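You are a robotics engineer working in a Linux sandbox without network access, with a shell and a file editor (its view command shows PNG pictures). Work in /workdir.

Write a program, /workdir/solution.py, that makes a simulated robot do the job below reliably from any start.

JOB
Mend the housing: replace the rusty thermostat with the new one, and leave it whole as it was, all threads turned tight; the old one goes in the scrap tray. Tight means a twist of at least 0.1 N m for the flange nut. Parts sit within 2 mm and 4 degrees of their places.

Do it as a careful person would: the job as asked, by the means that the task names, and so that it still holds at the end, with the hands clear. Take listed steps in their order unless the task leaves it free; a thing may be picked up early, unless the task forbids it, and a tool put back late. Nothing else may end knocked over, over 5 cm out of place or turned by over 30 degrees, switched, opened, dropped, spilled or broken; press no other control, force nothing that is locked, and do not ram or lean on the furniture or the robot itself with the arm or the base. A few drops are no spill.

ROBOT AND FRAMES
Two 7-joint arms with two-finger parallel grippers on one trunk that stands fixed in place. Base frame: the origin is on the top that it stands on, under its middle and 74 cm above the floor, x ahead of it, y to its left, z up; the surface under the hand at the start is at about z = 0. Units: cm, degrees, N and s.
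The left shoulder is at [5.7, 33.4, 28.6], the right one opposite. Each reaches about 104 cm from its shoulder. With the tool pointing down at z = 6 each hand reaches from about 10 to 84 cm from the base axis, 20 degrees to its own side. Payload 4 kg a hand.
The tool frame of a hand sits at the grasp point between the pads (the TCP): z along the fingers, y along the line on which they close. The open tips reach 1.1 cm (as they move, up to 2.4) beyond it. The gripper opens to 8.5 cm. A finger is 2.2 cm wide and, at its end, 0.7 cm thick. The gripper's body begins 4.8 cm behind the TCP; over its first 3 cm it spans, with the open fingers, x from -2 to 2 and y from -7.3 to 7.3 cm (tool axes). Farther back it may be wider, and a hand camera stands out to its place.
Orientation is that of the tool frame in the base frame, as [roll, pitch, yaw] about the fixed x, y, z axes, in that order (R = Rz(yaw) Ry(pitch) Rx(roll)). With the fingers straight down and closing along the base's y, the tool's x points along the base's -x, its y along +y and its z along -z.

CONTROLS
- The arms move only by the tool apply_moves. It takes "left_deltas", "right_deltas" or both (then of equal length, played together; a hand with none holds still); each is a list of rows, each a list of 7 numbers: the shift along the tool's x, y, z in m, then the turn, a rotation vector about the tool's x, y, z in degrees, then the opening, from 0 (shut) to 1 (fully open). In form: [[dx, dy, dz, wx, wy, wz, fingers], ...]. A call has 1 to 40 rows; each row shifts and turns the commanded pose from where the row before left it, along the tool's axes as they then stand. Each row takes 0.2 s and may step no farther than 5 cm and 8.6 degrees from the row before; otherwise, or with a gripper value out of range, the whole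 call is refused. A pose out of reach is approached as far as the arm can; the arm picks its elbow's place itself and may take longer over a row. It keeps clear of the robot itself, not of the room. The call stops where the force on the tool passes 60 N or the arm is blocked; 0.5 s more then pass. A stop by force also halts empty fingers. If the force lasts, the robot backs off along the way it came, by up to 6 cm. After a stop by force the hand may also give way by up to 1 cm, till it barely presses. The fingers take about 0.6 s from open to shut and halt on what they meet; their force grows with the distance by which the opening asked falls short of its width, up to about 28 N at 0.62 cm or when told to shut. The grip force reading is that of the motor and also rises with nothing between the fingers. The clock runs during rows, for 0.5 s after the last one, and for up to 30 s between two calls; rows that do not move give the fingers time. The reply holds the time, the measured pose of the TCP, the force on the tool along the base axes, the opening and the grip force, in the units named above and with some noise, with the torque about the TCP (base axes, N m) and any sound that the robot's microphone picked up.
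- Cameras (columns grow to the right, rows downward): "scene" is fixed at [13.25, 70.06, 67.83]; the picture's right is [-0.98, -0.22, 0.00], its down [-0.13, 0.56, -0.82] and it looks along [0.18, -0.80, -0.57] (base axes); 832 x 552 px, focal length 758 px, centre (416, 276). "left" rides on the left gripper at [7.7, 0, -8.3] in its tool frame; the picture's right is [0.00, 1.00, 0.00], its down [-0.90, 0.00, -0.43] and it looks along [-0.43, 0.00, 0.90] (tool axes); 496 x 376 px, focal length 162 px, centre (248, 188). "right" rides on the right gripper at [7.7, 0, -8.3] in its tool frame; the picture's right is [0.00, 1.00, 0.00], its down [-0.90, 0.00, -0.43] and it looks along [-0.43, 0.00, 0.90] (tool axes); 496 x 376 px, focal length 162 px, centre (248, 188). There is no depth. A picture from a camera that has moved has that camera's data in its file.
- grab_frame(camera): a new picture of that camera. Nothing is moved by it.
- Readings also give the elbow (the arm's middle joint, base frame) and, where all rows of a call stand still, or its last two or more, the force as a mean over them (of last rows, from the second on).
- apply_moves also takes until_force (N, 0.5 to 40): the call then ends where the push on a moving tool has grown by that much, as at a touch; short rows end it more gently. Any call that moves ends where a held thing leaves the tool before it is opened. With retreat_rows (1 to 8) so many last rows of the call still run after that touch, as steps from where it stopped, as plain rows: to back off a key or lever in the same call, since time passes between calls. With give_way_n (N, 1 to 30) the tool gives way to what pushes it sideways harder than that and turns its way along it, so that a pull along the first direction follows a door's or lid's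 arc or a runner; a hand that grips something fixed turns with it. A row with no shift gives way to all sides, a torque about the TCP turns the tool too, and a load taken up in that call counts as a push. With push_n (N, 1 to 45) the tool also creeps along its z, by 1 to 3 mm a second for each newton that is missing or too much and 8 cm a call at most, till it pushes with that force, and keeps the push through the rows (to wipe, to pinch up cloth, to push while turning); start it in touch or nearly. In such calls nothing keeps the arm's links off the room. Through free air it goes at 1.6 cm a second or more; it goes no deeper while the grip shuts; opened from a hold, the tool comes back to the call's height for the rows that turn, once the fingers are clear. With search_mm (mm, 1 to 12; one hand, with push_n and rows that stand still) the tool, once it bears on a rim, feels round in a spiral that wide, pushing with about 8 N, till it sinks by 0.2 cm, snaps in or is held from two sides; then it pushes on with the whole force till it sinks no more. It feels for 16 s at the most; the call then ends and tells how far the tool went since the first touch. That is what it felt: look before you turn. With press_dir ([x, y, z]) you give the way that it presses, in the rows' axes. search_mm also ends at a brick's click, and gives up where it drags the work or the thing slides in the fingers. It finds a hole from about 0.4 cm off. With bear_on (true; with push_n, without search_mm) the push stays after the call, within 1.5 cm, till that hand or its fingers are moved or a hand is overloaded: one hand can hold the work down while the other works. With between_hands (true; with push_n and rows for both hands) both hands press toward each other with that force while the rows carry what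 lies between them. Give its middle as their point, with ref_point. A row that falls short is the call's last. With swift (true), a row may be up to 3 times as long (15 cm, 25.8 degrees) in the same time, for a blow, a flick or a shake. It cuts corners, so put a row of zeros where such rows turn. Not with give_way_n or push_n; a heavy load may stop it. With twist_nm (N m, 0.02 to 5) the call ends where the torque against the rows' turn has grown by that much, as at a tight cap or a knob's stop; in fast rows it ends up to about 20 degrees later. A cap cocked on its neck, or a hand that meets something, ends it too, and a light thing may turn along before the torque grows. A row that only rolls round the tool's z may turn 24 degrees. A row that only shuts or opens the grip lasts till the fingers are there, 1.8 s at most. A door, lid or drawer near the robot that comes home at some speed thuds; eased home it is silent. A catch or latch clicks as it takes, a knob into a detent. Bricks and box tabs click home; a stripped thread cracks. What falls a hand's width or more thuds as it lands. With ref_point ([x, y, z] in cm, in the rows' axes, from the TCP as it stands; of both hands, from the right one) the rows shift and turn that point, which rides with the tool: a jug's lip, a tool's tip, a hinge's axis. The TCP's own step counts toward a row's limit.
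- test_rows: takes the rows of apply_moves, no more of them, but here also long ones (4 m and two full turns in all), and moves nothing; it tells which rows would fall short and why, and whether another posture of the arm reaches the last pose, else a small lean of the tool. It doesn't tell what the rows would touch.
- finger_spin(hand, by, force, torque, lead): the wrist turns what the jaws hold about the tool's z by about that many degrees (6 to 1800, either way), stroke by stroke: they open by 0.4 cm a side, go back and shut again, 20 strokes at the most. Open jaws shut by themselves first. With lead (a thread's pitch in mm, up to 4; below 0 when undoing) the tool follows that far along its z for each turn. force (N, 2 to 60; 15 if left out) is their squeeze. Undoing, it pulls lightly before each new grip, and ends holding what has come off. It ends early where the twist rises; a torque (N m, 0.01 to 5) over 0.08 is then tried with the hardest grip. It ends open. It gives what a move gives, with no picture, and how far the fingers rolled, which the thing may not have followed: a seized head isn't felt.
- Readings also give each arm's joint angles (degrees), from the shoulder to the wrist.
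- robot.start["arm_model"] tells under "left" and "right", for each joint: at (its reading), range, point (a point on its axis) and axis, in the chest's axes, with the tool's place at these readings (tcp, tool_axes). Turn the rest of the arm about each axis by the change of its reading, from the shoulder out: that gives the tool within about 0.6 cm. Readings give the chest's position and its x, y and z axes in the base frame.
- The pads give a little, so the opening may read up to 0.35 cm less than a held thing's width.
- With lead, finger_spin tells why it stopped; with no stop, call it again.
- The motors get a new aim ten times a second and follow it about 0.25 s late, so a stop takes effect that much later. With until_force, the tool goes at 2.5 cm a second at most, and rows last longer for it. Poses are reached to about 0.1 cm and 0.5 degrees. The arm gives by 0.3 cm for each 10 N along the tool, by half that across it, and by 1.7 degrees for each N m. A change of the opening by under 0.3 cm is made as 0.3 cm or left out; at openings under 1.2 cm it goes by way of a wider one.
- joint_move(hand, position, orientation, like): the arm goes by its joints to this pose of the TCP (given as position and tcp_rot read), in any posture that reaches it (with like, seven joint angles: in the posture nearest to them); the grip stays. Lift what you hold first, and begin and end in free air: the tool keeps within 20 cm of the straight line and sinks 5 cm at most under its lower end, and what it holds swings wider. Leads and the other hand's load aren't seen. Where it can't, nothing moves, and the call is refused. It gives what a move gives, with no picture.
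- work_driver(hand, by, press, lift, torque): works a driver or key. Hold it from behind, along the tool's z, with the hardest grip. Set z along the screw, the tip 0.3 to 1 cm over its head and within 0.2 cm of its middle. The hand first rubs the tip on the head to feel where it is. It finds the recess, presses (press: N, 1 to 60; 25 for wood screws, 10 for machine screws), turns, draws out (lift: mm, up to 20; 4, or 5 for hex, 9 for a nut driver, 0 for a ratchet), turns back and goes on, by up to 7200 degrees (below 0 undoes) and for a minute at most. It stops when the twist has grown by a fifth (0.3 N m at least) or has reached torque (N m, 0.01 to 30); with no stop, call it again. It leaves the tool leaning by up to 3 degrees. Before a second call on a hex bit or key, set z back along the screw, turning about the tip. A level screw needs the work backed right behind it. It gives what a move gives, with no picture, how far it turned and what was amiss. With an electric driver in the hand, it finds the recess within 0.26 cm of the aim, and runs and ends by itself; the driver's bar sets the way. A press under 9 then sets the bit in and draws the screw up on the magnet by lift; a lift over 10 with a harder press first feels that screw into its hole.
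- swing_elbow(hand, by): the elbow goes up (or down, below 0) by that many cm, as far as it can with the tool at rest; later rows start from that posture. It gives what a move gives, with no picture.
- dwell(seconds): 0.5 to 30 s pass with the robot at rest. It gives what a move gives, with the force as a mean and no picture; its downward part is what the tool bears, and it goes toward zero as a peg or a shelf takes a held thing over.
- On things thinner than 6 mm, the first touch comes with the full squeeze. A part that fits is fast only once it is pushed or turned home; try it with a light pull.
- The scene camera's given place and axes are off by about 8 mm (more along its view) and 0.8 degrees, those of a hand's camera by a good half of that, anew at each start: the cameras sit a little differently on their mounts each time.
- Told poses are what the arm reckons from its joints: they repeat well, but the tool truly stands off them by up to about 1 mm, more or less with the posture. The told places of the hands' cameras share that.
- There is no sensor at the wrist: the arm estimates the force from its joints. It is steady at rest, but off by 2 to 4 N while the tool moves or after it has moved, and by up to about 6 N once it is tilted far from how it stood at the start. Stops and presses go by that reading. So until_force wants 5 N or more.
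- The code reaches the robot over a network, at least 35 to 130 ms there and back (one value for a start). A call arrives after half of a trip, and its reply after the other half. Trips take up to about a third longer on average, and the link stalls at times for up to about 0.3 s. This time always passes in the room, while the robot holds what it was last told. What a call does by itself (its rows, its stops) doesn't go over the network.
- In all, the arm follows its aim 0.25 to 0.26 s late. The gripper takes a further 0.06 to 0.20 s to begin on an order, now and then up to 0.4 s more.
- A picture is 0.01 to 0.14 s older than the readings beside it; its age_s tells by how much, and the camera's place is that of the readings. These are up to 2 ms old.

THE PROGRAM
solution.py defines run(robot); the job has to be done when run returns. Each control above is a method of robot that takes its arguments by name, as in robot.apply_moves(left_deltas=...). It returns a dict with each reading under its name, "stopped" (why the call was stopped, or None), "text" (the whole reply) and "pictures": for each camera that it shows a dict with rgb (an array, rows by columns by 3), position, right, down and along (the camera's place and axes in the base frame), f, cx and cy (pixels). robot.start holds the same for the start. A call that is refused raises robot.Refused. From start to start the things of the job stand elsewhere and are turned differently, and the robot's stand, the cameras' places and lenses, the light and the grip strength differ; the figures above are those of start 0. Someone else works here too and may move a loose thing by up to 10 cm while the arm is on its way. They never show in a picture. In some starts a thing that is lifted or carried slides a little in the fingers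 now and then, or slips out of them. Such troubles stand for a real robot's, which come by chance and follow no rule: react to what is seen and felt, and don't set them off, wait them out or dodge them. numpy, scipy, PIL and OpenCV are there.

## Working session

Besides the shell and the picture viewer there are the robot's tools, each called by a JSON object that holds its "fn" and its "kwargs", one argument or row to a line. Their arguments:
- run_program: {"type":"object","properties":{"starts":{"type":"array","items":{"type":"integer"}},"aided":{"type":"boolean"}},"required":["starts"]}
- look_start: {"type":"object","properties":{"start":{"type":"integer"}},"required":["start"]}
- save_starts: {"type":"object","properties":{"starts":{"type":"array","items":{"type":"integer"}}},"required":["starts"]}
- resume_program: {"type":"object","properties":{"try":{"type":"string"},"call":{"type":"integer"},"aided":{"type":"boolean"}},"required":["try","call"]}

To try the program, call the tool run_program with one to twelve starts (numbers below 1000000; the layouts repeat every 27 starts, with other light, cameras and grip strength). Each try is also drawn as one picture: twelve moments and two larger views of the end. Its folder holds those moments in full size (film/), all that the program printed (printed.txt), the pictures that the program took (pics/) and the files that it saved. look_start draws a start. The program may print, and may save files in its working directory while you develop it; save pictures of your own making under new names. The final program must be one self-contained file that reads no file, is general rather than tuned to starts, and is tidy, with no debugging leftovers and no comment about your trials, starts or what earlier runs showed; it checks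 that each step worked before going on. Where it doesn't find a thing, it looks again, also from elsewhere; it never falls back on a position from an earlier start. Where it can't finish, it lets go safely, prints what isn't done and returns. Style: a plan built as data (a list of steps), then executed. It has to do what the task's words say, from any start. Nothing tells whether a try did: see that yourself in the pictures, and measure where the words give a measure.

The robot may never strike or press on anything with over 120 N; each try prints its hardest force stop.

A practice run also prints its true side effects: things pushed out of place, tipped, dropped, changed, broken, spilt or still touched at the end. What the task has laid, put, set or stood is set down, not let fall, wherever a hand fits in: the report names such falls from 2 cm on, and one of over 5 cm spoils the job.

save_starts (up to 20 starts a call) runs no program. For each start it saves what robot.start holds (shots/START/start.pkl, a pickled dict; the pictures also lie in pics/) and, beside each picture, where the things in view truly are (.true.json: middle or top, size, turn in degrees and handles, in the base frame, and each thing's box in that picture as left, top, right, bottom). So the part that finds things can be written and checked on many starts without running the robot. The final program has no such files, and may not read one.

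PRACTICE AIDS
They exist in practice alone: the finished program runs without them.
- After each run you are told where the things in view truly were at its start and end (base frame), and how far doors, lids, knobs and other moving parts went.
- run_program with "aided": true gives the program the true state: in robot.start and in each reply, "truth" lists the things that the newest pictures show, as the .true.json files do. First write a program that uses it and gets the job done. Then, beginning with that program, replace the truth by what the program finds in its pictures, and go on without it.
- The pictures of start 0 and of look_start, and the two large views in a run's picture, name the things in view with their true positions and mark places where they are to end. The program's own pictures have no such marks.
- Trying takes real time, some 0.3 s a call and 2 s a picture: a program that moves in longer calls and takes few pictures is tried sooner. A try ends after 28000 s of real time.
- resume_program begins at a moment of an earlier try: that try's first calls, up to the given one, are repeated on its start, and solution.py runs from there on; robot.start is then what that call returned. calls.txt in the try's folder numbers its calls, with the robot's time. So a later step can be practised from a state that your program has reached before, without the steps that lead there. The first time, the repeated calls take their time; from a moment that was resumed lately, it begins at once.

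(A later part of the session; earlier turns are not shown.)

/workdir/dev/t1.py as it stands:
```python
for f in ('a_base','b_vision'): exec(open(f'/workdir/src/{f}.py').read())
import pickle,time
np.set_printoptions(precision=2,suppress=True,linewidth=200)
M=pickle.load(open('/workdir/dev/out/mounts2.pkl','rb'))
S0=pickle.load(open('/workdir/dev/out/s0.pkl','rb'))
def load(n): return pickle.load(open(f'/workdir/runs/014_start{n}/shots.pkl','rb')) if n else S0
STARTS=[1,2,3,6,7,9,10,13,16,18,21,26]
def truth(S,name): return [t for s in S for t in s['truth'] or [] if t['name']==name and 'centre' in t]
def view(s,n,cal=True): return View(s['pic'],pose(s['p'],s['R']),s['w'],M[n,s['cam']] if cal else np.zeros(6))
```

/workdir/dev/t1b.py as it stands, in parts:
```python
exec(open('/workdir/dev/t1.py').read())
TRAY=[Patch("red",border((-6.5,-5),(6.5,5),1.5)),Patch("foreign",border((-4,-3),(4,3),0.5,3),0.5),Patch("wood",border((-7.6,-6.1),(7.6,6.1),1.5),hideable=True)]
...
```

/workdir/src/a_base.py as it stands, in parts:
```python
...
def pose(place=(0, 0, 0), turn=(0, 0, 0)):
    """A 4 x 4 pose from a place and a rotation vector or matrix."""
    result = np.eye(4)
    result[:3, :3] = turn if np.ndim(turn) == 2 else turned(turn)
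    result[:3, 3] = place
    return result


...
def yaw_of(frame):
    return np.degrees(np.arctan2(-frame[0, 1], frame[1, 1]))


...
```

```bash
cd /workdir && cat tab.py && python3 tab.py; python3 - <<'E'
import pickle
s=pickle.load(open('shots/0/start.pkl','rb'))
print(s.keys())
print(s['arm_model'])
print(s['text'][:1500])
E
```

```text
import json,pickle,glob
for s in range(27):
    d={}
    for c in ['scene','left','right']:
        for t in json.load(open(f'shots/{s}/pics/000_{c}.true.json'))['things']:
            if 'centre' in t:
                d.setdefault(t['name'],set()).add((tuple(t['centre']),t['yaw'],tuple(t['size'])))
    st=pickle.load(open(f'shots/{s}/start.pkl','rb'))
    print(s,'L',st['left_position'],'R',st['right_position'],'cam',st['pictures']['scene']['position'], [round(st['pictures'][c]['f']) for c in st['pictures']], st['arm_model']['left']['point'][0], st['arm_model']['right']['point'][0])
    for k,v in d.items(): print('    ',k,sorted(v))
0 L [45.4, 29.94, 36.42] R [43.02, -16.07, 35.12] cam [13.25 70.06 67.83] [758, 162, 162] [6.0, 33.0, -12.83] [6.0, -33.0, -12.83]
     new thermostat [((21.8, 13.7, 2.3), 158.0, (5.4, 5.4, 4.6))]
     water outlet [((34.8, 6.0, 11.5), -90.0, (11.8, 9.3, 8.1))]
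     flange nut [((36.0, 1.2, 10.5), -90.0, (1.7, 1.7, 1.1)), ((36.0, 10.8, 10.5), -90.0, (1.7, 1.7, 1.1))]
     leaflet [((64.9, 2.7, 13.3), -98.0, (42.0, 19.3, 26.5))]
     scrap tray [((20.0, -13.0, 1.5), -105.0, (14.0, 11.0, 3.0))]
     rust loosener can [((75.2, -36.0, 11.0), -95.0, (6.6, 6.6, 22.0))]
1 L [48.46, 43.24, 33.96] R [37.58, 1.9, 31.12] cam [-28.45 -44.46  61.49] [695, 162, 162] [6.0, 33.0, -12.83] [6.0, -33.0, -12.83]
     new thermostat [((22.9, 22.5, 2.3), 118.0, (5.4, 5.4, 4.6))]
     water outlet [((29.8, 11.0, 11.5), -90.0, (11.8, 9.3, 8.1))]
     flange nut [((31.0, 6.2, 10.5), -90.0, (1.7, 1.7, 1.1)), ((31.0, 15.8, 10.5), -90.0, (1.7, 1.7, 1.1))]
     leaflet [((51.1, 6.5, 13.3), -95.0, (42.0, 19.3, 26.5))]
     scrap tray [((16.5, -6.2, 1.5), -62.0, (14.0, 11.0, 3.0))]
2 L [34.0, 16.04, 41.24] R [34.71, -14.46, 38.35] cam [-31.75  32.78  71.58] [678, 162, 162] [6.0, 33.0, -12.83] [6.0, -33.0, -12.83]
     new thermostat [((14.3, 18.4, 2.3), 171.0, (5.4, 5.4, 4.6))]
     water outlet [((24.8, 1.0, 11.5), -90.0, (11.8, 9.3, 8.1))]
     flange nut [((26.0, -3.8, 10.5), -90.0, (1.7, 1.7, 1.1)), ((26.0, 5.8, 10.5), -90.0, (1.7, 1.7, 1.1))]
     leaflet [((52.0, 11.0, 13.3), -71.0, (42.0, 19.3, 26.5))]
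     scrap tray [((22.4, -27.3, 1.5), -111.0, (14.0, 11.0, 3.0))]
3 L [30.73, 21.64, 41.4] R [36.13, -10.45, 38.83] cam [23.06 73.8  66.06] [690, 162, 162] [6.0, 33.0, -12.83] [6.0, -33.0, -12.83]
     new thermostat [((13.8, 24.1, 2.3), 107.0, (5.4, 5.4, 4.6))]
     water outlet [((34.8, 6.0, 11.5), -90.0, (11.8, 9.3, 8.1))]
     flange nut [((36.0, 1.2, 10.5), -90.0, (1.7, 1.7, 1.1)), ((36.0, 10.8, 10.5), -90.0, (1.7, 1.7, 1.1))]
     scrap tray [((20.6, -17.3, 1.5), -56.0, (14.0, 11.0, 3.0))]
     leaflet [((59.4, 6.5, 13.3), -99.0, (42.0, 19.3, 26.5))]
4 L [34.76, 14.39, 39.27] R [43.43, -15.12, 35.22] cam [16.36 59.02 77.11] [758, 162, 162] [6.0, 33.0, -12.83] [6.0, -33.0, -12.83]
     new thermostat [((29.6, 13.2, 2.3), 149.0, (5.4, 5.4, 4.6))]
     water outlet [((34.8, -4.0, 11.5), -90.0, (11.8, 9.3, 8.1))]
     flange nut [((36.0, -8.8, 10.5), -90.0, (1.7, 1.7, 1.1)), ((36.0, 0.8, 10.5), -90.0, (1.7, 1.7, 1.1))]
     leaflet [((64.1, 0.0, 13.3), -96.0, (42.0, 19.3, 26.5))]
     scrap tray [((19.7, 0.3, 1.5), 97.0, (14.0, 11.0, 3.0))]
5 L [48.04, 54.26, 33.32] R [37.53, -3.52, 31.11] cam [ -7.69 -35.05  82.12] [628, 162, 162] [6.0, 33.0, -12.83] [6.0, -33.0, -12.83]
     new thermostat [((23.5, 21.6, 2.3), -115.0, (5.4, 5.4, 4.6))]
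     water outlet [((29.8, 11.0, 11.5), -90.0, (11.8, 9.3, 8.1))]
     flange nut [((31.0, 6.2, 10.5), -90.0, (1.7, 1.7, 1.1)), ((31.0, 15.8, 10.5), -90.0, (1.7, 1.7, 1.1))]
     leaflet [((60.5, 10.6, 13.3), -76.0, (42.0, 19.3, 26.5))]
     scrap tray [((15.7, 4.2, 1.5), 142.0, (14.0, 11.0, 3.0))]
6 L [35.23, 13.24, 38.97] R [35.26, -13.13, 38.89] cam [-1.93 -2.04 95.3 ] [749, 162, 162] [6.0, 33.0, -12.83] [6.0, -33.0, -12.83]
     new thermostat [((27.6, 16.7, 2.3), -65.0, (5.4, 5.4, 4.6))]
     water outlet [((34.8, 1.0, 11.5), -90.0, (11.8, 9.3, 8.1))]
     flange nut [((36.0, -3.8, 10.5), -90.0, (1.7, 1.7, 1.1)), ((36.0, 5.8, 10.5), -90.0, (1.7, 1.7, 1.1))]
     leaflet [((55.6, -12.7, 13.3), -96.0, (42.0, 19.3, 26.5))]
     scrap tray [((25.2, -12.8, 1.5), -74.0, (14.0, 11.0, 3.0))]
7 L [48.97, 39.16, 34.45] R [37.62, 1.04, 33.3] cam [  6.9  -68.47  34.34] [736, 162, 162] [6.0, 33.0, -12.83] [6.0, -33.0, -12.83]
     new thermostat [((30.4, 31.2, 2.3), -151.0, (5.4, 5.4, 4.6))]
     water outlet [((29.8, 11.0, 11.5), -90.0, (11.8, 9.3, 8.1))]
     flange nut [((31.0, 6.2, 10.5), -90.0, (1.7, 1.7, 1.1)), ((31.0, 15.8, 10.5), -90.0, (1.7, 1.7, 1.1))]
     scrap tray [((36.0, -9.9, 1.5), -127.0, (14.0, 11.0, 3.0))]
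     leaflet [((59.2, 17.7, 13.3), -88.0, (42.0, 19.3, 26.5))]
8 L [32.0, 19.67, 42.37] R [45.85, -3.64, 36.27] cam [ 5.29 48.21 76.99] [758, 162, 162] [6.0, 33.0, -12.83] [6.0, -33.0, -12.83]
     new thermostat [((45.7, 20.6, 2.3), 33.0, (5.4, 5.4, 4.6))]
     water outlet [((34.8, 11.0, 11.5), -90.0, (11.8, 9.3, 8.1))]
     flange nut [((36.0, 6.2, 10.5), -90.0, (1.7, 1.7, 1.1)), ((36.0, 15.8, 10.5), -90.0, (1.7, 1.7, 1.1))]
     leaflet [((63.9, -2.1, 13.3), -90.0, (42.0, 19.3, 26.5))]
     scrap tray [((38.9, -15.2, 1.5), -86.0, (14.0, 11.0, 3.0))]
9 L [33.06, 31.96, 41.18] R [37.57, 1.67, 34.89] cam [  0.48  14.34 104.23] [758, 162, 162] [6.0, 33.0, -12.83] [6.0, -33.0, -12.83]
     new thermostat [((27.9, 15.4, 2.3), 175.0, (5.4, 5.4, 4.6))]
     water outlet [((34.8, 16.0, 11.5), -90.0, (11.8, 9.3, 8.1))]
     flange nut [((36.0, 11.2, 10.5), -90.0, (1.7, 1.7, 1.1)), ((36.0, 20.8, 10.5), -90.0, (1.7, 1.7, 1.1))]
     scrap tray [((17.2, -1.7, 1.5), -70.0, (14.0, 11.0, 3.0))]
     leaflet [((65.6, 22.5, 13.3), -90.0, (42.0, 19.3, 26.5))]
10 L [31.13, 33.82, 43.78] R [45.9, -2.02, 36.88] cam [ 3.69 77.31 62.14] [709, 162, 162] [6.0, 33.0, -12.83] [6.0, -33.0, -12.83]
     new thermostat [((17.2, 29.0, 2.3), 18.0, (5.4, 5.4, 4.6))]
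     water outlet [((24.8, 11.0, 11.5), -90.0, (11.8, 9.3, 8.1))]
     flange nut [((26.0, 6.2, 10.5), -90.0, (1.7, 1.7, 1.1)), ((26.0, 15.8, 10.5), -90.0, (1.7, 1.7, 1.1))]
     leaflet [((54.2, -1.3, 13.3), -93.0, (42.0, 19.3, 26.5))]
     scrap tray [((29.5, -16.9, 1.5), -115.0, (14.0, 11.0, 3.0))]
     rust loosener can [((65.2, -31.0, 11.0), -95.0, (6.6, 6.6, 22.0))]
11 L [36.45, 27.95, 38.59] R [36.43, -9.3, 34.33] cam [-23.24  44.96  70.4 ] [706, 162, 162] [6.0, 33.0, -12.83] [6.0, -33.0, -12.83]
     new thermostat [((20.4, 22.7, 2.3), -152.0, (5.4, 5.4, 4.6))]
     water outlet [((34.8, 6.0, 11.5), -90.0, (11.8, 9.3, 8.1))]
     flange nut [((36.0, 1.2, 10.5), -90.0, (1.7, 1.7, 1.1)), ((36.0, 10.8, 10.5), -90.0, (1.7, 1.7, 1.1))]
     leaflet [((58.6, 0.9, 13.3), -89.0, (42.0, 19.3, 26.5))]
     scrap tray [((19.6, -15.5, 1.5), -58.0, (14.0, 11.0, 3.0))]
12 L [35.6, 29.07, 37.09] R [36.24, -10.02, 41.12] cam [-1.79 44.52 86.71] [758, 162, 162] [6.0, 33.0, -12.83] [6.0, -33.0, -12.83]
     new thermostat [((24.2, 10.9, 2.3), -38.0, (5.4, 5.4, 4.6))]
     water outlet [((34.8, 11.0, 11.5), -90.0, (11.8, 9.3, 8.1))]
     flange nut [((36.0, 6.2, 10.5), -90.0, (1.7, 1.7, 1.1)), ((36.0, 15.8, 10.5), -90.0, (1.7, 1.7, 1.1))]
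     scrap tray [((39.7, -16.0, 1.5), -58.0, (14.0, 11.0, 3.0))]
     leaflet [((63.3, 5.2, 13.3), -86.0, (42.0, 19.3, 26.5))]
13 L [30.05, 22.63, 42.58] R [36.67, -8.33, 42.38] cam [-13.91 -38.94  91.04] [734, 162, 162] [6.0, 33.0, -12.83] [6.0, -33.0, -12.83]
     new thermostat [((11.6, 13.3, 2.3), -141.0, (5.4, 5.4, 4.6))]
     water outlet [((34.8, 6.0, 11.5), -90.0, (11.8, 9.3, 8.1))]
     flange nut [((36.0, 1.2, 10.5), -90.0, (1.7, 1.7, 1.1)), ((36.0, 10.8, 10.5), -90.0, (1.7, 1.7, 1.1))]
     scrap tray [((21.3, -10.7, 1.5), -103.0, (14.0, 11.0, 3.0))]
14 L [42.22, 46.31, 36.03] R [45.94, -2.68, 38.19] cam [-18.2  -15.26  84.53] [698, 162, 162] [6.0, 33.0, -12.83] [6.0, -33.0, -12.83]
     new thermostat [((26.1, 28.1, 2.3), 94.0, (5.4, 5.4, 4.6))]
     water outlet [((34.8, 16.0, 11.5), -90.0, (11.8, 9.3, 8.1))]
     flange nut [((36.0, 11.2, 10.5), -90.0, (1.7, 1.7, 1.1)), ((36.0, 20.8, 10.5), -90.0, (1.7, 1.7, 1.1))]
     leaflet [((54.3, 6.9, 13.3), -99.0, (42.0, 19.3, 26.5))]
     scrap tray [((30.7, -6.1, 1.5), -69.0, (14.0, 11.0, 3.0))]
15 L [42.65, 41.48, 33.2] R [37.59, -2.02, 31.09] cam [-0.94 66.46 74.86] [758, 162, 162] [6.0, 33.0, -12.83] [6.0, -33.0, -12.83]
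     new thermostat [((31.9, 33.1, 2.3), 15.0, (5.4, 5.4, 4.6))]
     water outlet [((34.8, 16.0, 11.5), -90.0, (11.8, 9.3, 8.1))]
     flange nut [((36.0, 11.2, 10.5), -90.0, (1.7, 1.7, 1.1)), ((36.0, 20.8, 10.5), -90.0, (1.7, 1.7, 1.1))]
     scrap tray [((38.6, -9.6, 1.5), -62.0, (14.0, 11.0, 3.0))]
     leaflet [((63.6, 5.3, 13.3), -91.0, (42.0, 19.3, 26.5))]
16 L [42.81, 45.8, 40.57] R [37.46, -2.98, 39.6] cam [-10.8   70.65  65.5 ] [758, 162, 162] [6.0, 33.0, -12.83] [6.0, -33.0, -12.83]
     new thermostat [((39.9, 27.7, 2.3), -159.0, (5.4, 5.4, 4.6))]
     water outlet [((34.8, 16.0, 11.5), -90.0, (11.8, 9.3, 8.1))]
     flange nut [((36.0, 11.2, 10.5), -90.0, (1.7, 1.7, 1.1)), ((36.0, 20.8, 10.5), -90.0, (1.7, 1.7, 1.1))]
     scrap tray [((39.4, -6.7, 1.5), -90.0, (14.0, 11.0, 3.0))]
     leaflet [((60.4, 27.3, 13.3), -83.0, (42.0, 19.3, 26.5))]
17 L [32.9, 18.26, 40.37] R [35.69, -11.67, 41.81] cam [-12.32 -37.05  87.13] [758, 162, 162] [6.0, 33.0, -12.83] [6.0, -33.0, -12.83]
     new thermostat [((20.8, 2.6, 2.3), -99.0, (5.4, 5.4, 4.6))]
     water outlet [((34.8, 6.0, 11.5), -90.0, (11.8, 9.3, 8.1))]
     flange nut [((36.0, 1.2, 10.5), -90.0, (1.7, 1.7, 1.1)), ((36.0, 10.8, 10.5), -90.0, (1.7, 1.7, 1.1))]
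     leaflet [((57.4, 16.0, 13.3), -91.0, (42.0, 19.3, 26.5))]
     scrap tray [((34.0, -14.6, 1.5), -117.0, (14.0, 11.0, 3.0))]
18 L [40.52, 59.58, 36.41] R [45.3, 7.79, 31.09] cam [-17.82 -10.28  82.41] [673, 162, 162] [6.0, 33.0, -12.83] [6.0, -33.0, -12.83]
     new thermostat [((28.4, 41.7, 2.3), -122.0, (5.4, 5.4, 4.6))]
     water outlet [((29.8, 16.0, 11.5), -90.0, (11.8, 9.3, 8.1))]
     flange nut [((31.0, 11.2, 10.5), -90.0, (1.7, 1.7, 1.1)), ((31.0, 20.8, 10.5), -90.0, (1.7, 1.7, 1.1))]
     leaflet [((53.9, 28.7, 13.3), -106.0, (42.0, 19.3, 26.5))]
19 L [39.15, 24.08, 33.42] R [36.91, -7.41, 35.36] cam [-14.46  32.03  84.17] [758, 162, 162] [6.0, 33.0, -12.83] [6.0, -33.0, -12.83]
     new thermostat [((39.3, 20.1, 2.3), -49.0, (5.4, 5.4, 4.6))]
     water outlet [((29.8, 6.0, 11.5), -90.0, (11.8, 9.3, 8.1))]
     flange nut [((31.0, 1.2, 10.5), -90.0, (1.7, 1.7, 1.1)), ((31.0, 10.8, 10.5), -90.0, (1.7, 1.7, 1.1))]
     leaflet [((60.2, 0.0, 13.3), -81.0, (42.0, 19.3, 26.5))]
     scrap tray [((21.7, -13.2, 1.5), -57.0, (14.0, 11.0, 3.0))]
20 L [42.81, 16.73, 34.12] R [34.96, -13.84, 38.43] cam [-30.21  36.44  68.68] [712, 162, 162] [6.0, 33.0, -12.83] [6.0, -33.0, -12.83]
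     new thermostat [((15.7, 14.8, 2.3), -160.0, (5.4, 5.4, 4.6))]
     water outlet [((34.8, 1.0, 11.5), -90.0, (11.8, 9.3, 8.1))]
     flange nut [((36.0, -3.8, 10.5), -90.0, (1.7, 1.7, 1.1)), ((36.0, 5.8, 10.5), -90.0, (1.7, 1.7, 1.1))]
     leaflet [((64.8, -0.7, 13.3), -82.0, (42.0, 19.3, 26.5))]
     scrap tray [((40.6, -18.2, 1.5), -60.0, (14.0, 11.0, 3.0))]
21 L [42.16, 46.34, 36.68] R [45.95, 1.09, 37.97] cam [-4.5  15.34 98.8 ] [721, 162, 162] [6.0, 33.0, -12.83] [6.0, -33.0, -12.83]
     new thermostat [((33.9, 37.2, 2.3), 30.0, (5.4, 5.4, 4.6))]
     water outlet [((34.8, 16.0, 11.5), -90.0, (11.8, 9.3, 8.1))]
     flange nut [((36.0, 11.2, 10.5), -90.0, (1.7, 1.7, 1.1)), ((36.0, 20.8, 10.5), -90.0, (1.7, 1.7, 1.1))]
     leaflet [((63.4, 7.3, 13.3), -87.0, (42.0, 19.3, 26.5))]
     scrap tray [((27.4, -0.8, 1.5), -101.0, (14.0, 11.0, 3.0))]
22 L [35.15, 13.35, 40.74] R [34.67, -14.43, 40.83] cam [19.97 52.86 73.32] [758, 162, 162] [6.0, 33.0, -12.83] [6.0, -33.0, -12.83]
     new thermostat [((24.1, 3.0, 2.3), -51.0, (5.4, 5.4, 4.6))]
     water outlet [((34.8, 1.0, 11.5), -90.0, (11.8, 9.3, 8.1))]
     flange nut [((36.0, -3.8, 10.5), -90.0, (1.7, 1.7, 1.1)), ((36.0, 5.8, 10.5), -90.0, (1.7, 1.7, 1.1))]
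     leaflet [((59.9, -12.1, 13.3), -98.0, (42.0, 19.3, 26.5))]
     scrap tray [((20.6, -14.1, 1.5), -54.0, (14.0, 11.0, 3.0))]
23 L [35.46, 12.63, 38.25] R [35.13, -13.48, 41.4] cam [ 8.42 61.02 83.8 ] [758, 162, 162] [6.0, 33.0, -12.83] [6.0, -33.0, -12.83]
     new thermostat [((20.6, 5.3, 2.3), 137.0, (5.4, 5.4, 4.6))]
     water outlet [((34.8, 1.0, 11.5), -90.0, (11.8, 9.3, 8.1))]
     flange nut [((36.0, -3.8, 10.5), -90.0, (1.7, 1.7, 1.1)), ((36.0, 5.8, 10.5), -90.0, (1.7, 1.7, 1.1))]
     leaflet [((62.0, 13.2, 13.3), -105.0, (42.0, 19.3, 26.5))]
     scrap tray [((39.1, -25.4, 1.5), -126.0, (14.0, 11.0, 3.0))]
24 L [34.3, 15.43, 40.25] R [43.6, -14.61, 33.97] cam [-13.16  36.73  79.57] [758, 162, 162] [6.0, 33.0, -12.83] [6.0, -33.0, -12.83]
     new thermostat [((29.1, 15.2, 2.3), -126.0, (5.4, 5.4, 4.6))]
     water outlet [((29.8, 1.0, 11.5), -90.0, (11.8, 9.3, 8.1))]
     flange nut [((31.0, -3.8, 10.5), -90.0, (1.7, 1.7, 1.1)), ((31.0, 5.8, 10.5), -90.0, (1.7, 1.7, 1.1))]
     leaflet [((59.3, -4.8, 13.3), -84.0, (42.0, 19.3, 26.5))]
     scrap tray [((20.5, -18.3, 1.5), -50.0, (14.0, 11.0, 3.0))]
     rust loosener can [((70.2, -41.0, 11.0), -95.0, (6.6, 6.6, 22.0))]
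25 L [35.6, 12.21, 39.17] R [41.32, -20.21, 34.9] cam [  8.33 -73.36  58.21] [671, 162, 162] [6.0, 33.0, -12.83] [6.0, -33.0, -12.83]
     new thermostat [((24.6, 15.9, 2.3), -135.0, (5.4, 5.4, 4.6))]
     water outlet [((29.8, 1.0, 11.5), -90.0, (11.8, 9.3, 8.1))]
     flange nut [((31.0, -3.8, 10.5), -90.0, (1.7, 1.7, 1.1)), ((31.0, 5.8, 10.5), -90.0, (1.7, 1.7, 1.1))]
     leaflet [((53.3, 7.8, 13.3), -81.0, (42.0, 19.3, 26.5))]
     scrap tray [((19.9, -20.2, 1.5), -113.0, (14.0, 11.0, 3.0))]
     rust loosener can [((70.2, -41.0, 11.0), -95.0, (6.6, 6.6, 22.0))]
26 L [33.04, 18.05, 37.89] R [34.69, -14.49, 43.92] cam [ -0.45   3.87 105.4 ] [758, 162, 162] [6.0, 33.0, -12.83] [6.0, -33.0, -12.83]
     new thermostat [((22.4, 0.8, 2.3), 98.0, (5.4, 5.4, 4.6))]
     water outlet [((34.8, 6.0, 11.5), -90.0, (11.8, 9.3, 8.1))]
     flange nut [((36.0, 1.2, 10.5), -90.0, (1.7, 1.7, 1.1)), ((36.0, 10.8, 10.5), -90.0, (1.7, 1.7, 1.1))]
     leaflet [((53.1, 17.3, 13.3), -84.0, (42.0, 19.3, 26.5))]
     scrap tray [((41.3, -15.9, 1.5), -93.0, (14.0, 11.0, 3.0))]
dict_keys(['stopped', 'text', 'clock', 'left_position', 'left_tcp_rot', 'left_force', 'left_wrist_torque', 'left_gripper_width', 'left_grasp_force', 'left_joint angles', 'left_elbow', 'right_position', 'right_tcp_rot', 'right_force', 'right_wrist_torque', 'right_gripper_width', 'right_grasp_force', 'right_joint angles', 'right_elbow', 'chest position', 'chest axes', 'pictures', 'arm_model'])
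{'left': {'at': [-38.21, 20.25, -61.24, 81.96, 17.62, 88.02, 157.9], 'range': [[-175.0, 175.0], [-126.0, 126.0], [-175.0, 175.0], [2.0, 145.0], [-175.0, 175.0], [-117.0, 117.0], [-175.0, 175.0]], 'point': [[6.0, 33.0, -12.83], [5.67, 33.42, 0.0], [10.99, 38.43, 19.74], [16.49, 42.37, 39.67], [35.57, 33.97, 39.16], [45.38, 29.98, 38.81], [45.38, 29.94, 22.06]], 'axis': [[0.0, 0.0, -1.0], [-0.6186, 0.7857, 0.0], [0.2719, 0.2141, 0.9382], [0.3486, 0.8868, -0.3034], [0.9262, -0.3756, -0.0337], [0.3758, 0.9267, -0.0008], [0.0005, -0.0011, -1.0]], 'slides': [False, False, False, False, False, False, False], 'tcp': [45.39, 29.93, 7.86], 'tool_axes': [[-1.0, -0.0005, -0.0005], [-0.0005, 1.0, -0.0011], [0.0005, -0.0011, -1.0]]}, 'right': {'at': [-10.32, 18.97, -49.15, 82.26, 14.25, 85.15, 141.61], 'range': [[-175.0, 175.0], [-126.0, 126.0], [-175.0, 175.0], [2.0, 145.0], [-175.0, 175.0], [-117.0, 117.0], [-175.0, 175.0]], 'point': [[6.0, -33.0, -12.83], [5.9, -33.53, 0.0], [12.52, -35.38, 19.9], [18.87, -36.11, 39.95], [34.76, -22.7, 38.37], [43.02, -16.13, 37.49], [43.02, -16.09, 20.75]], 'axis': [[0.0, 0.0, 1.0], [0.1791, 0.9838, 0.0], [-0.3198, 0.0582, -0.9457], [-0.5866, 0.7716, 0.2459], [-0.7804, -0.6198, 0.0833], [-0.6219, 0.7831, 0.0006], [-0.0007, -0.0013, 1.0]], 'slides': [False, False, False, False, False, False, False], 'tcp': [43.03, -16.07, 6.54], 'tool_axes': [[-1.0, -0.0011, -0.0007], [-0.0011, 1.0, 0.0013], [0.0007, 0.0013, -1.0]]}}
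clock: 0.0
left_position: [45.4, 29.94, 36.42]
left_tcp_rot: [-179.9, 0.0, -180.0]
left_force: [0.1, -0.1, 0.3]
left_wrist_torque: [0.02, 0.12, -0.01]
left_gripper_width: 8.52
left_grasp_force: 0.1
left_joint angles: [-38.2, 20.2, -61.2, 82.0, 17.6, 88.0, 157.9]
left_elbow: [16.51, 42.4, 68.29]
right_position: [43.02, -16.07, 35.12]
right_tcp_rot: [179.9, 0.0, -179.9]
right_force: [-0.5, 0.3, 0.1]
right_wrist_torque: [-0.04, -0.02, 0.03]
right_gripper_width: 8.52
right_grasp_force: 0.1
right_joint angles: [-10.3, 19.0, -49.2, 82.3, 14.3, 85.1, 141.6]
right_elbow: [18.9, -36.11, 68.49]
chest position: [-0.0, -0.0, 28.56]
chest axes: [[1.0, 0.0, 0.0], [0.0, 1.0, 0.0], [0.0, 0.0, 1.0]]
```

View /workdir/start0/pics/000_scene.png

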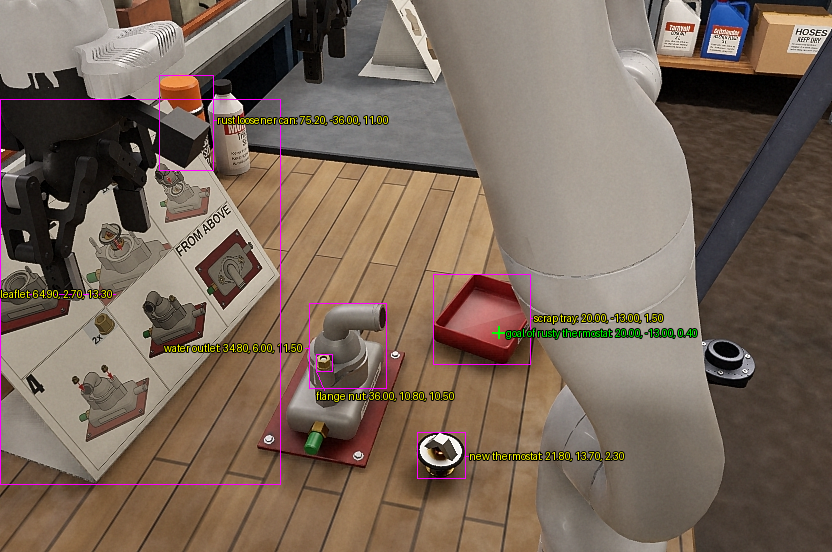

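```bash
cd /workdir && python3 - <<'E'
exec(open('dev/t1.py').read())
for i,s in enumerate(S0): print(i,s['tag'],s['cam'],s['p'],round(yaw_of(pose(s['p'],s['R']))),s['w'],[ (t['name'][:8],t['centre'],t['yaw'],t['tilt']) for t in s['truth'] or [] if 'centre' in t and t['name'] in('flange nut','water outlet')] if s['cam']!='scene' else '')
S=load(1)
for i,s in enumerate(S): print(i,s['tag'],s['cam'],s['p'],round(yaw_of(pose(s['p'],s['R']))),s['w'])
E
cat dev/e10.py; ls runs/013_start0 runs/015_start0; head -30 runs/013_start0/calls.txt
```

```text
0 nut above left [35.94 10.76 14.97] 0 2.52 [('water ou', [34.8, 6.0, 11.5], -90.0, 0), ('flange n', [36.0, 10.8, 10.5], -90.0, 0), ('flange n', [36.0, 1.2, 10.5], -90.0, 0)]
1 nut lifted left [36.   10.7  15.78] -50 1.28 [('water ou', [34.7, 6.0, 11.5], -89.0, 0), ('flange n', [36.0, 10.8, 13.7], 40.0, 0), ('flange n', [36.0, 1.2, 10.5], -90.0, 0)]
2 down left [42.09 23.98  2.62] 120 1.28 [('water ou', [34.7, 6.0, 11.5], -89.0, 0), ('flange n', [42.1, 24.0, 0.6], -150.0, 0), ('flange n', [36.0, 1.2, 10.5], -90.0, 0)]
3 let go left [42.09 23.99  2.62] 120 3.04 [('water ou', [34.7, 6.0, 11.5], -89.0, 0), ('flange n', [42.1, 24.0, 0.6], -150.0, 0), ('flange n', [36.0, 1.2, 10.5], -90.0, 0)]
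4 above left [42.02 23.98  6.53] 120 3.04 [('water ou', [34.7, 6.0, 11.5], -89.0, 0), ('flange n', [42.1, 24.0, 0.6], -150.0, 0), ('flange n', [36.0, 1.2, 10.5], -90.0, 0)]
5 high left [41.92 24.06 20.05] 120 3.04 [('water ou', [34.7, 6.0, 11.5], -89.0, 0), ('flange n', [42.1, 24.0, 0.6], -150.0, 0), ('flange n', [36.0, 1.2, 10.5], -90.0, 0)]
6 nut above left [35.94  1.19 14.96] 0 2.52 [('water ou', [34.7, 6.0, 11.5], -89.0, 0), ('flange n', [42.1, 24.0, 0.6], -150.0, 0), ('flange n', [36.0, 1.2, 10.5], -90.0, 0)]
7 nut lifted left [36.01  1.18 15.47] -50 1.68 [('water ou', [34.8, 6.1, 11.5], -90.0, 0), ('flange n', [42.1, 24.0, 0.6], -150.0, 0), ('flange n', [36.0, 1.2, 13.8], 35.0, 0)]
8 down left [35.93 25.95  2.39] 120 1.68 [('water ou', [34.8, 6.1, 11.5], -90.0, 0), ('flange n', [42.1, 24.0, 0.6], -150.0, 0), ('flange n', [35.9, 26.0, 0.7], -154.0, 0)]
9 let go left [35.93 25.95  2.39] 120 2.96 [('water ou', [34.8, 6.1, 11.5], -90.0, 0), ('flange n', [42.1, 24.0, 0.6], -150.0, 0), ('flange n', [35.9, 26.1, 0.6], -155.0, 0)]
10 above left [35.93 26.    6.52] 120 2.96 [('water ou', [34.8, 6.1, 11.5], -90.0, 0), ('flange n', [42.1, 24.0, 0.6], -150.0, 0), ('flange n', [35.9, 26.1, 0.6], -155.0, 0)]
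11 high left [35.92 26.06 20.  ] 120 2.96 [('water ou', [34.8, 6.1, 11.5], -90.0, 0), ('flange n', [42.1, 24.0, 0.6], -150.0, 0), ('flange n', [35.9, 26.1, 0.6], -155.0, 0)]
12 outlet left [35.88  6.06 24.02] -180 5.97 [('water ou', [34.8, 6.1, 11.5], -90.0, 0), ('flange n', [42.1, 24.0, 0.6], -150.0, 0), ('flange n', [35.9, 26.1, 0.6], -155.0, 0)]
13 outlet left [36.04  6.   18.95] -180 5.08 [('water ou', [34.8, 6.1, 11.5], -90.0, 0), ('flange n', [42.1, 24.0, 0.6], -150.0, 0), ('flange n', [35.9, 26.1, 0.6], -155.0, 0)]
14 outlet at left [35.98  6.01 14.2 ] -180 5.08 [('water ou', [34.8, 6.1, 11.5], -90.0, 0), ('flange n', [42.1, 24.0, 0.6], -150.0, 0), ('flange n', [35.9, 26.1, 0.6], -155.0, 0)]
15 outlet held left [35.96  6.04 14.21] -180 2.99 [('water ou', [34.8, 6.1, 11.5], -90.0, 0), ('flange n', [42.1, 24.0, 0.6], -150.0, 0), ('flange n', [35.9, 26.1, 0.6], -155.0, 0)]
16 outlet up left [35.96  6.03 16.12] -180 2.99 [('water ou', [34.8, 6.1, 13.4], -90.0, 0), ('flange n', [42.1, 24.0, 0.6], -150.0, 0), ('flange n', [35.9, 26.1, 0.6], -155.0, 0)]
17 outlet up left [36.    6.14 22.07] -180 2.99 [('water ou', [34.9, 6.2, 19.4], -90.0, 0), ('flange n', [42.1, 24.0, 0.6], -150.0, 0), ('flange n', [35.9, 26.1, 0.6], -155.0, 0)]
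18 outlet away left [24.1  33.12 26.01] -180 2.99 [('water ou', [23.0, 33.1, 23.3], -90.0, 0), ('flange n', [42.1, 24.0, 0.6], -150.0, 0), ('flange n', [35.9, 26.1, 0.6], -155.0, 0)]
19 old right [36.05  5.96 22.08] -90 8.52 [('water ou', [23.0, 33.1, 23.3], -90.0, 0), ('flange n', [42.1, 24.0, 0.6], -150.0, 0), ('flange n', [35.9, 26.1, 0.6], -155.0, 0)]
20 old right [36.03  5.99 16.06] -90 8.52 [('water ou', [23.0, 33.1, 23.3], -90.0, 0), ('flange n', [42.1, 24.0, 0.6], -150.0, 0), ('flange n', [35.9, 26.1, 0.6], -155.0, 0)]
21 old right [36.02  5.96 13.08] -90 8.52 [('water ou', [23.0, 33.1, 23.3], -90.0, 0), ('flange n', [42.1, 24.0, 0.6], -150.0, 0), ('flange n', [35.9, 26.1, 0.6], -155.0, 0)]
22 old right [35.98  5.97 15.97] -180 8.52 [('water ou', [23.0, 33.1, 23.3], -90.0, 0), ('flange n', [42.1, 24.0, 0.6], -150.0, 0), ('flange n', [35.9, 26.1, 0.6], -155.0, 0)]
23 old right [36.02  5.98 15.97] -30 8.52 [('water ou', [23.0, 33.1, 23.3], -90.0, 0), ('flange n', [42.1, 24.0, 0.6], -150.0, 0), ('flange n', [35.9, 26.1, 0.6], -155.0, 0)]
24 old right [36.02  2.97 14.08] 90 8.52 [('water ou', [23.0, 33.1, 23.3], -90.0, 0), ('flange n', [42.1, 24.0, 0.6], -150.0, 0), ('flange n', [35.9, 26.1, 0.6], -155.0, 0)]
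25 old right [35.99  3.   13.14] 90 8.52 [('water ou', [23.0, 33.1, 23.3], -90.0, 0), ('flange n', [42.1, 24.0, 0.6], -150.0, 0), ('flange n', [35.9, 26.1, 0.6], -155.0, 0)]
26 old scene [ 36.07 -15.08  22.2 ] 90 8.52 
27 outlet down left [33.96 33.04  6.7 ] -180 2.99 [('water ou', [32.8, 33.0, 4.0], -90.0, 0), ('flange n', [42.1, 24.0, 0.6], -150.0, 0), ('flange n', [35.9, 26.1, 0.6], -155.0, 0)]
28 outlet let go left [33.97 33.04  6.7 ] -180 5.12 [('water ou', [32.8, 33.0, 4.0], -90.0, 0), ('flange n', [42.1, 24.0, 0.6], -150.0, 0), ('flange n', [35.9, 26.1, 0.6], -155.0, 0)]
29 outlet above left [33.98 33.06 16.08] -180 5.12 [('water ou', [32.8, 33.0, 4.0], -90.0, 0), ('flange n', [42.1, 24.0, 0.6], -150.0, 0), ('flange n', [35.9, 26.1, 0.6], -155.0, 0)]
30 x scene [30.09 40.12 25.02] -180 5.12 
31 old above right [36.03  6.05 14.97] -90 2.96 [('water ou', [32.8, 33.0, 4.0], -90.0, 0), ('flange n', [42.1, 24.0, 0.6], -150.0, 0), ('flange n', [35.9, 26.1, 0.6], -155.0, 0)]
32 old at right [36.01  5.97 10.44] -90 2.96 [('water ou', [32.8, 33.0, 4.0], -90.0, 0), ('flange n', [42.1, 24.0, 0.6], -150.0, 0), ('flange n', [35.9, 26.1, 0.6], -155.0, 0)]
33 old held right [36.01  5.97 10.44] -90 1.21 [('water ou', [32.8, 33.0, 4.0], -90.0, 0), ('flange n', [42.1, 24.0, 0.6], -150.0, 0), ('flange n', [35.9, 26.1, 0.6], -155.0, 0)]
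34 old up right [35.99  5.89 19.07] -90 1.21 [('water ou', [32.8, 33.0, 4.0], -90.0, 0), ('flange n', [42.1, 24.0, 0.6], -150.0, 0), ('flange n', [35.9, 26.1, 0.6], -155.0, 0)]
35 tray right [ 19.92 -13.11  18.94] -90 1.21 [('water ou', [32.8, 33.0, 4.0], -90.0, 0), ('flange n', [42.1, 24.0, 0.6], -150.0, 0), ('flange n', [35.9, 26.1, 0.6], -155.0, 0)]
36 old down right [ 20.   -12.99   6.15] -90 1.21 [('water ou', [32.8, 33.0, 4.0], -90.0, 0), ('flange n', [42.1, 24.0, 0.6], -150.0, 0), ('flange n', [35.9, 26.1, 0.6], -155.0, 0)]
37 old in tray right [ 19.91 -12.98  12.02] -90 2.99 [('water ou', [32.8, 33.0, 4.0], -90.0, 0), ('flange n', [42.1, 24.0, 0.6], -150.0, 0), ('flange n', [35.9, 26.1, 0.6], -155.0, 0)]
38 seat right [36.03  5.89 20.03] -90 2.99 [('water ou', [32.8, 33.0, 4.0], -90.0, 0), ('flange n', [42.1, 24.0, 0.6], -150.0, 0), ('flange n', [35.9, 26.1, 0.6], -155.0, 0)]
39 seat right [36.06  5.95 14.03] -90 2.99 [('water ou', [32.8, 33.0, 4.0], -90.0, 0), ('flange n', [42.1, 24.0, 0.6], -150.0, 0), ('flange n', [35.9, 26.1, 0.6], -155.0, 0)]
40 seat right [35.97  5.97 14.07] 180 2.99 [('water ou', [32.8, 33.0, 4.0], -90.0, 0), ('flange n', [42.1, 24.0, 0.6], -150.0, 0), ('flange n', [35.9, 26.1, 0.6], -155.0, 0)]
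41 new right [21.97 13.71 19.89] 158 2.99 [('water ou', [32.8, 33.0, 4.0], -90.0, 0), ('flange n', [42.1, 24.0, 0.6], -150.0, 0), ('flange n', [35.9, 26.1, 0.6], -155.0, 0)]
42 new right [21.79 13.73 10.  ] 158 2.99 [('water ou', [32.8, 33.0, 4.0], -90.0, 0), ('flange n', [42.1, 24.0, 0.6], -150.0, 0), ('flange n', [35.9, 26.1, 0.6], -155.0, 0)]
43 new right [21.87 13.7   7.5 ] 158 2.99 [('water ou', [32.8, 33.0, 4.0], -90.0, 0), ('flange n', [42.1, 24.0, 0.6], -150.0, 0), ('flange n', [35.9, 26.1, 0.6], -155.0, 0)]
44 new right [21.89 13.69  7.52] -112 2.99 [('water ou', [32.8, 33.0, 4.0], -90.0, 0), ('flange n', [42.1, 24.0, 0.6], -150.0, 0), ('flange n', [35.9, 26.1, 0.6], -155.0, 0)]
45 new at right [21.81 13.69  5.7 ] 158 2.99 [('water ou', [32.8, 33.0, 4.0], -90.0, 0), ('flange n', [42.1, 24.0, 0.6], -150.0, 0), ('flange n', [35.9, 26.1, 0.6], -155.0, 0)]
46 new held right [21.8  13.69  5.73] 158 1.21 [('water ou', [32.8, 33.0, 4.0], -90.0, 0), ('flange n', [42.1, 24.0, 0.6], -150.0, 0), ('flange n', [35.9, 26.1, 0.6], -155.0, 0)]
47 new up right [21.87 13.67 19.95] 158 1.21 [('water ou', [32.8, 33.0, 4.0], -90.0, 0), ('flange n', [42.1, 24.0, 0.6], -150.0, 0), ('flange n', [35.9, 26.1, 0.6], -155.0, 0)]
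48 new above seat right [36.03  6.06 15.02] -170 0.0 [('water ou', [32.8, 33.0, 4.0], -90.0, 0), ('flange n', [42.1, 24.0, 0.6], -150.0, 0), ('flange n', [35.9, 26.1, 0.6], -155.0, 0)]
49 new over seat right [36.27  5.91 11.46] -170 0.0 [('water ou', [32.8, 33.0, 4.0], -90.0, 0), ('flange n', [42.1, 24.0, 0.6], -150.0, 0), ('flange n', [35.9, 26.1, 0.6], -155.0, 0)]
50 new in seat right [36.28  5.91  9.79] -170 0.0 [('water ou', [32.8, 33.0, 4.0], -90.0, 0), ('flange n', [42.1, 24.0, 0.6], -150.0, 0), ('flange n', [35.9, 26.1, 0.6], -155.0, 0)]
51 new over seat right [36.2   6.01 11.43] -170 0.0 [('water ou', [32.8, 33.0, 4.0], -90.0, 0), ('flange n', [42.1, 24.0, 0.6], -150.0, 0), ('flange n', [35.9, 26.1, 0.6], -155.0, 0)]
52 new in seat right [36.18  6.07  9.79] -170 0.0 [('water ou', [32.8, 33.0, 4.0], -90.0, 0), ('flange n', [42.1, 24.0, 0.6], -150.0, 0), ('flange n', [35.9, 26.1, 0.6], -155.0, 0)]
53 new over seat right [36.06  6.08 11.52] -170 0.0 [('water ou', [32.8, 33.0, 4.0], -90.0, 0), ('flange n', [42.1, 24.0, 0.6], -150.0, 0), ('flange n', [35.9, 26.1, 0.6], -155.0, 0)]
54 new in seat right [36.04  6.04  9.76] -170 0.0 [('water ou', [32.8, 33.0, 4.0], -90.0, 0), ('flange n', [42.1, 24.0, 0.6], -150.0, 0), ('flange n', [35.9, 26.1, 0.6], -155.0, 0)]
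55 new above seat right [36.02  6.05 16.9 ] -90 1.21 [('water ou', [32.8, 33.0, 4.0], -90.0, 0), ('flange n', [42.1, 24.0, 0.6], -150.0, 0), ('flange n', [35.9, 26.1, 0.6], -155.0, 0)]
56 new over seat right [36.29  5.99 11.36] -90 1.21 [('water ou', [32.8, 33.0, 4.0], -90.0, 0), ('flange n', [42.1, 24.0, 0.6], -150.0, 0), ('flange n', [35.9, 26.1, 0.6], -155.0, 0)]
57 new in seat right [36.26  6.03 10.81] -90 1.21 [('water ou', [32.8, 33.0, 4.0], -90.0, 0), ('flange n', [42.1, 24.0, 0.6], -150.0, 0), ('flange n', [35.9, 26.1, 0.6], -155.0, 0)]
58 new over seat right [36.27  6.04 11.56] -90 1.21 [('water ou', [32.8, 33.0, 4.0], -90.0, 0), ('flange n', [42.1, 24.0, 0.6], -150.0, 0), ('flange n', [35.9, 26.1, 0.6], -155.0, 0)]
59 new in seat right [36.3   6.   10.82] -90 1.21 [('water ou', [32.8, 33.0, 4.0], -90.0, 0), ('flange n', [42.1, 24.0, 0.6], -150.0, 0), ('flange n', [35.9, 26.1, 0.6], -155.0, 0)]
60 new over seat right [36.23  5.95 11.49] -90 1.21 [('water ou', [32.8, 33.0, 4.0], -90.0, 0), ('flange n', [42.1, 24.0, 0.6], -150.0, 0), ('flange n', [35.9, 26.1, 0.6], -155.0, 0)]
61 new in seat right [36.16  6.02 10.7 ] -90 1.21 [('water ou', [32.8, 33.0, 4.0], -90.0, 0), ('flange n', [42.1, 24.0, 0.6], -150.0, 0), ('flange n', [35.9, 26.1, 0.6], -155.0, 0)]
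62 new seated right [36.09  5.9  15.97] -90 2.99 [('water ou', [32.8, 33.0, 4.0], -90.0, 0), ('flange n', [42.1, 24.0, 0.6], -150.0, 0), ('flange n', [35.9, 26.1, 0.6], -155.0, 0)]
63 outlet up left [33.91 33.09 20.14] -180 2.99 [('water ou', [32.8, 33.1, 17.4], -90.0, 0), ('flange n', [42.1, 24.0, 0.6], -150.0, 0), ('flange n', [35.9, 26.1, 0.6], -155.0, 0)]
64 outlet over left [35.88  6.11 19.98] -180 2.99 [('water ou', [34.8, 6.2, 17.3], -90.0, 0), ('flange n', [42.1, 24.0, 0.6], -150.0, 0), ('flange n', [35.9, 26.1, 0.6], -155.0, 0)]
65 outlet over left [36.3   6.06 18.23] 180 2.99 [('water ou', [35.2, 6.1, 15.5], -90.0, 0), ('flange n', [42.1, 24.0, 0.6], -150.0, 0), ('flange n', [35.9, 26.1, 0.6], -155.0, 0)]
66 outlet in left [36.28  6.06 17.54] 180 2.99 [('water ou', [35.2, 6.1, 14.9], -90.0, 0), ('flange n', [42.1, 24.0, 0.6], -150.0, 0), ('flange n', [35.9, 26.1, 0.6], -155.0, 0)]
67 outlet over left [36.21  6.   18.11] 180 2.99 [('water ou', [35.1, 6.0, 15.5], -90.0, 0), ('flange n', [42.1, 24.0, 0.6], -150.0, 0), ('flange n', [35.9, 26.1, 0.6], -155.0, 0)]
68 outlet in left [36.09  5.98 17.35] 180 2.99 [('water ou', [35.0, 6.0, 14.7], -90.0, 1), ('flange n', [42.1, 24.0, 0.6], -150.0, 0), ('flange n', [35.9, 26.1, 0.6], -155.0, 0)]
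69 outlet over left [36.25  6.08 18.2 ] 180 2.99 [('water ou', [35.2, 6.1, 15.5], -90.0, 1), ('flange n', [42.1, 24.0, 0.6], -150.0, 0), ('flange n', [35.9, 26.1, 0.6], -155.0, 0)]
70 outlet in left [36.22  6.   17.37] 180 2.99 [('water ou', [35.1, 6.0, 14.7], -90.0, 2), ('flange n', [42.1, 24.0, 0.6], -150.0, 0), ('flange n', [35.9, 26.1, 0.6], -155.0, 0)]
71 outlet in left [35.99  6.05 14.36] 180 2.99 [('water ou', [34.9, 6.1, 11.7], -90.0, 2), ('flange n', [42.1, 24.0, 0.6], -150.0, 0), ('flange n', [35.9, 26.1, 0.6], -155.0, 0)]
72 outlet on left [36.04  5.98 21.99] 180 5.12 [('water ou', [34.8, 6.1, 11.5], -90.0, 0), ('flange n', [42.1, 24.0, 0.6], -150.0, 0), ('flange n', [35.9, 26.1, 0.6], -155.0, 0)]
73 nut on table left [42.04 24.07  5.99] 150 2.52 [('water ou', [34.8, 6.1, 11.5], -90.0, 0), ('flange n', [42.1, 24.0, 0.6], -150.0, 0), ('flange n', [35.9, 26.1, 0.6], -155.0, 0)]
74 nut held left [42.14 24.02  2.86] 150 1.48 [('water ou', [34.8, 6.1, 11.5], -90.0, 0), ('flange n', [42.1, 24.0, 0.6], -150.0, 0), ('flange n', [35.9, 26.1, 0.6], -155.0, 0)]
75 nut over left [36.1  10.83 15.97] 180 1.48 [('water ou', [34.8, 6.1, 11.5], -90.0, 0), ('flange n', [36.1, 10.9, 13.6], -113.0, 0), ('flange n', [35.9, 26.1, 0.6], -155.0, 0)]
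76 nut over left [36.   10.86 14.14] 180 1.48 [('water ou', [34.8, 6.1, 11.5], -90.0, 0), ('flange n', [36.0, 10.9, 11.8], -113.0, 0), ('flange n', [35.9, 26.1, 0.6], -155.0, 0)]
77 nut on left [36.06 10.77 13.58] 180 1.45 [('water ou', [34.8, 6.1, 11.5], -90.0, 0), ('flange n', [36.0, 10.8, 11.2], -104.0, 0), ('flange n', [35.9, 26.1, 0.6], -155.0, 0)]
def T(rep,name): return [t for t in rep['truth'] if t['name']==name and 'centre' in t]
def inhand(A,rep,name):
    t=T(rep,name)
    if not t: print('   unseen'); return
    t=t[0]; print('   IN',np.round(A.R.T@(np.array(t['centre'])-A.p),2),'dyaw %.0f'%wrap(t['yaw']-yaw_of(A.R),180),'tilt',t['tilt'],t['centre'],t['foot_top_z'])
def main(robot):
    L=Arm(robot,'left'); R=Arm(robot,'right')
    for c in ('left','right','scene'): SHOTS.append(dict(tag='start',side=c,cam=c,pic=robot.start['pictures'][c],truth=robot.start['truth']))
    h=np.mean([t['centre'] for t in T(robot.start,'flange nut')],0); h[2]=0
    park={L:[30,52,34],R:[30,-52,34]}
    R.go(R.p*[1,1,0]+[0,-3,36]); L.go(L.p*[1,1,0]+[0,3,36])
    R.upright([34,-25,34],180); L.upright([34,30,34],180)
    R.pic('over'); L.pic('over')
    for A,B in ((L,R),(R,L)):
        B.go(park[B],down(180))
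        s=A.sg
        for dx,dy,z,yaw,tilt in [(0,0,30,180,0),(0,0,20,180,0),(0,0,20,235,0),(0,0,20,140,0),(0,0,20,90,0),(0,0,20,45,0),(0,-4,21,90,22),(0,4,21,90,-18),(-4,0,21,180,-18),(0,9,20,180,0),(0,-9,20,180,0)]:
            A.go(h+[dx,dy*s,z],down(yaw*s,tilt)); A.pic('cal')
        A.go(h+[0,0,32],down(180))
        if A is L: A.go(park[A])
    t=T(R.pic('over'),'new thermostat')[0]; p=np.array(t['centre']); p[2]=0
    A,B=(L,R) if np.linalg.norm(p[:2]-L.base)>24 else (R,L)
    B.go(park[B])
    def pick():
        for k in range(3):
            t=T(A.pic('find'),'new thermostat')[0]; p=np.array(t['centre']); print(t)
            if t['tilt']>5: return False
            yaw=min([t['yaw'],t['yaw']+180],key=lambda y:abs(wrap(180+A.bearing(p)-y)))
            A.go([p[0],p[1],22],down(yaw),grip=0.35); A.go(p+[0,0,9]); t2=T(A.pic('new above'),'new thermostat')[0]
            if np.linalg.norm(t2['centre']-p)<0.3: break
            print('MOVED',p,t2['centre']); A.go([p[0],p[1],22])
        A.go(p+[0,0,3.45]); A.pic('new at'); A.go(grip=0,still=1); inhand(A,A.pic('new held'),'new thermostat'); return True
    A.go([A.cp[0],A.cp[1],32]); A.go([p[0]+4,p[1],32])
    pick(); home=A.cp.copy()
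    k=0
    for rnd in range(3):
        for d in ([0,0,2],[0,0,14],None,[0,0,14],[0,0,3]):
            rep=A.go(h+[0,0,24] if d is None else home+d+[0,0,4*(d[2]>10)],step=3); inhand(A,rep,'new thermostat')
            if A.w<0.5: break
        if A.w<0.5:
            print('SLIP',rep['text'][-300:]); rep=robot.dwell(seconds=1); inhand(A,A.pic('fallen'),'new thermostat'); A.pic('fallen','scene'); A.go([A.p[0],A.p[1],24])
            if not pick(): return
            home=A.cp.copy()
        else: A.pic('carried')
    A.go(home,step=0.5); A.go(grip=0.35); A.go(home+[0,0,15])
runs/013_start0:
calls.txt
film
film.png
pics
printed.txt
shots.pkl
solution.py

runs/015_start0:
calls.txt
film
film.png
pics
printed.txt
shots.pkl
solution.py
1 1.4 s apply_moves
2 8.9 s joint_move
3 9.0 s test_rows
4 12.5 s apply_moves
5 13.5 s apply_moves
6 13.6 s grab_frame
7 14.4 s apply_moves
8 15.2 s apply_moves
9 16.0 s apply_moves
10 16.7 s apply_moves
11 22.2 s apply_moves
12 27.5 s apply_moves
13 32.4 s apply_moves
14 37.9 s apply_moves
15 42.6 s apply_moves
16 48.1 s apply_moves
17 52.9 s apply_moves
18 58.2 s apply_moves
19 63.2 s apply_moves
20 68.6 s apply_moves
21 73.2 s apply_moves
22 78.6 s apply_moves
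23 106.3 s finger_spin
24 107.7 s apply_moves
25 107.8 s grab_frame
26 108.8 s apply_moves
27 114.2 s apply_moves
28 115.8 s apply_moves
29 117.8 s apply_moves
30 117.9 s grab_frameTraceback (most recent call last):
  File "<stdin>", line 4, in <module>
KeyError: 'p'
```

```bash
cd /workdir && cat > dev/show0.py <<'E'
import sys
exec(open('/workdir/dev/t1.py').read())
ims=[]
for i in map(int,sys.argv[1:]):
    s=S0[i]; im=np.ascontiguousarray(np.asarray(s['pic']['rgb'])[...,::-1])
    cv2.putText(im,f"{i} {s['tag']}",(4,16),0,0.5,(0,255,255),1); ims.append(im)
while len(ims)%4: ims.append(0*ims[0])
cv2.imwrite('/workdir/dev/s1.png',np.vstack([np.hstack(ims[i:i+4]) for i in range(0,len(ims),4)]))
E
python3 dev/show0.py 0 1 4 5 12 15 17 29 20 33 39 43 46 62 73 77
```

```text
(no output)
```

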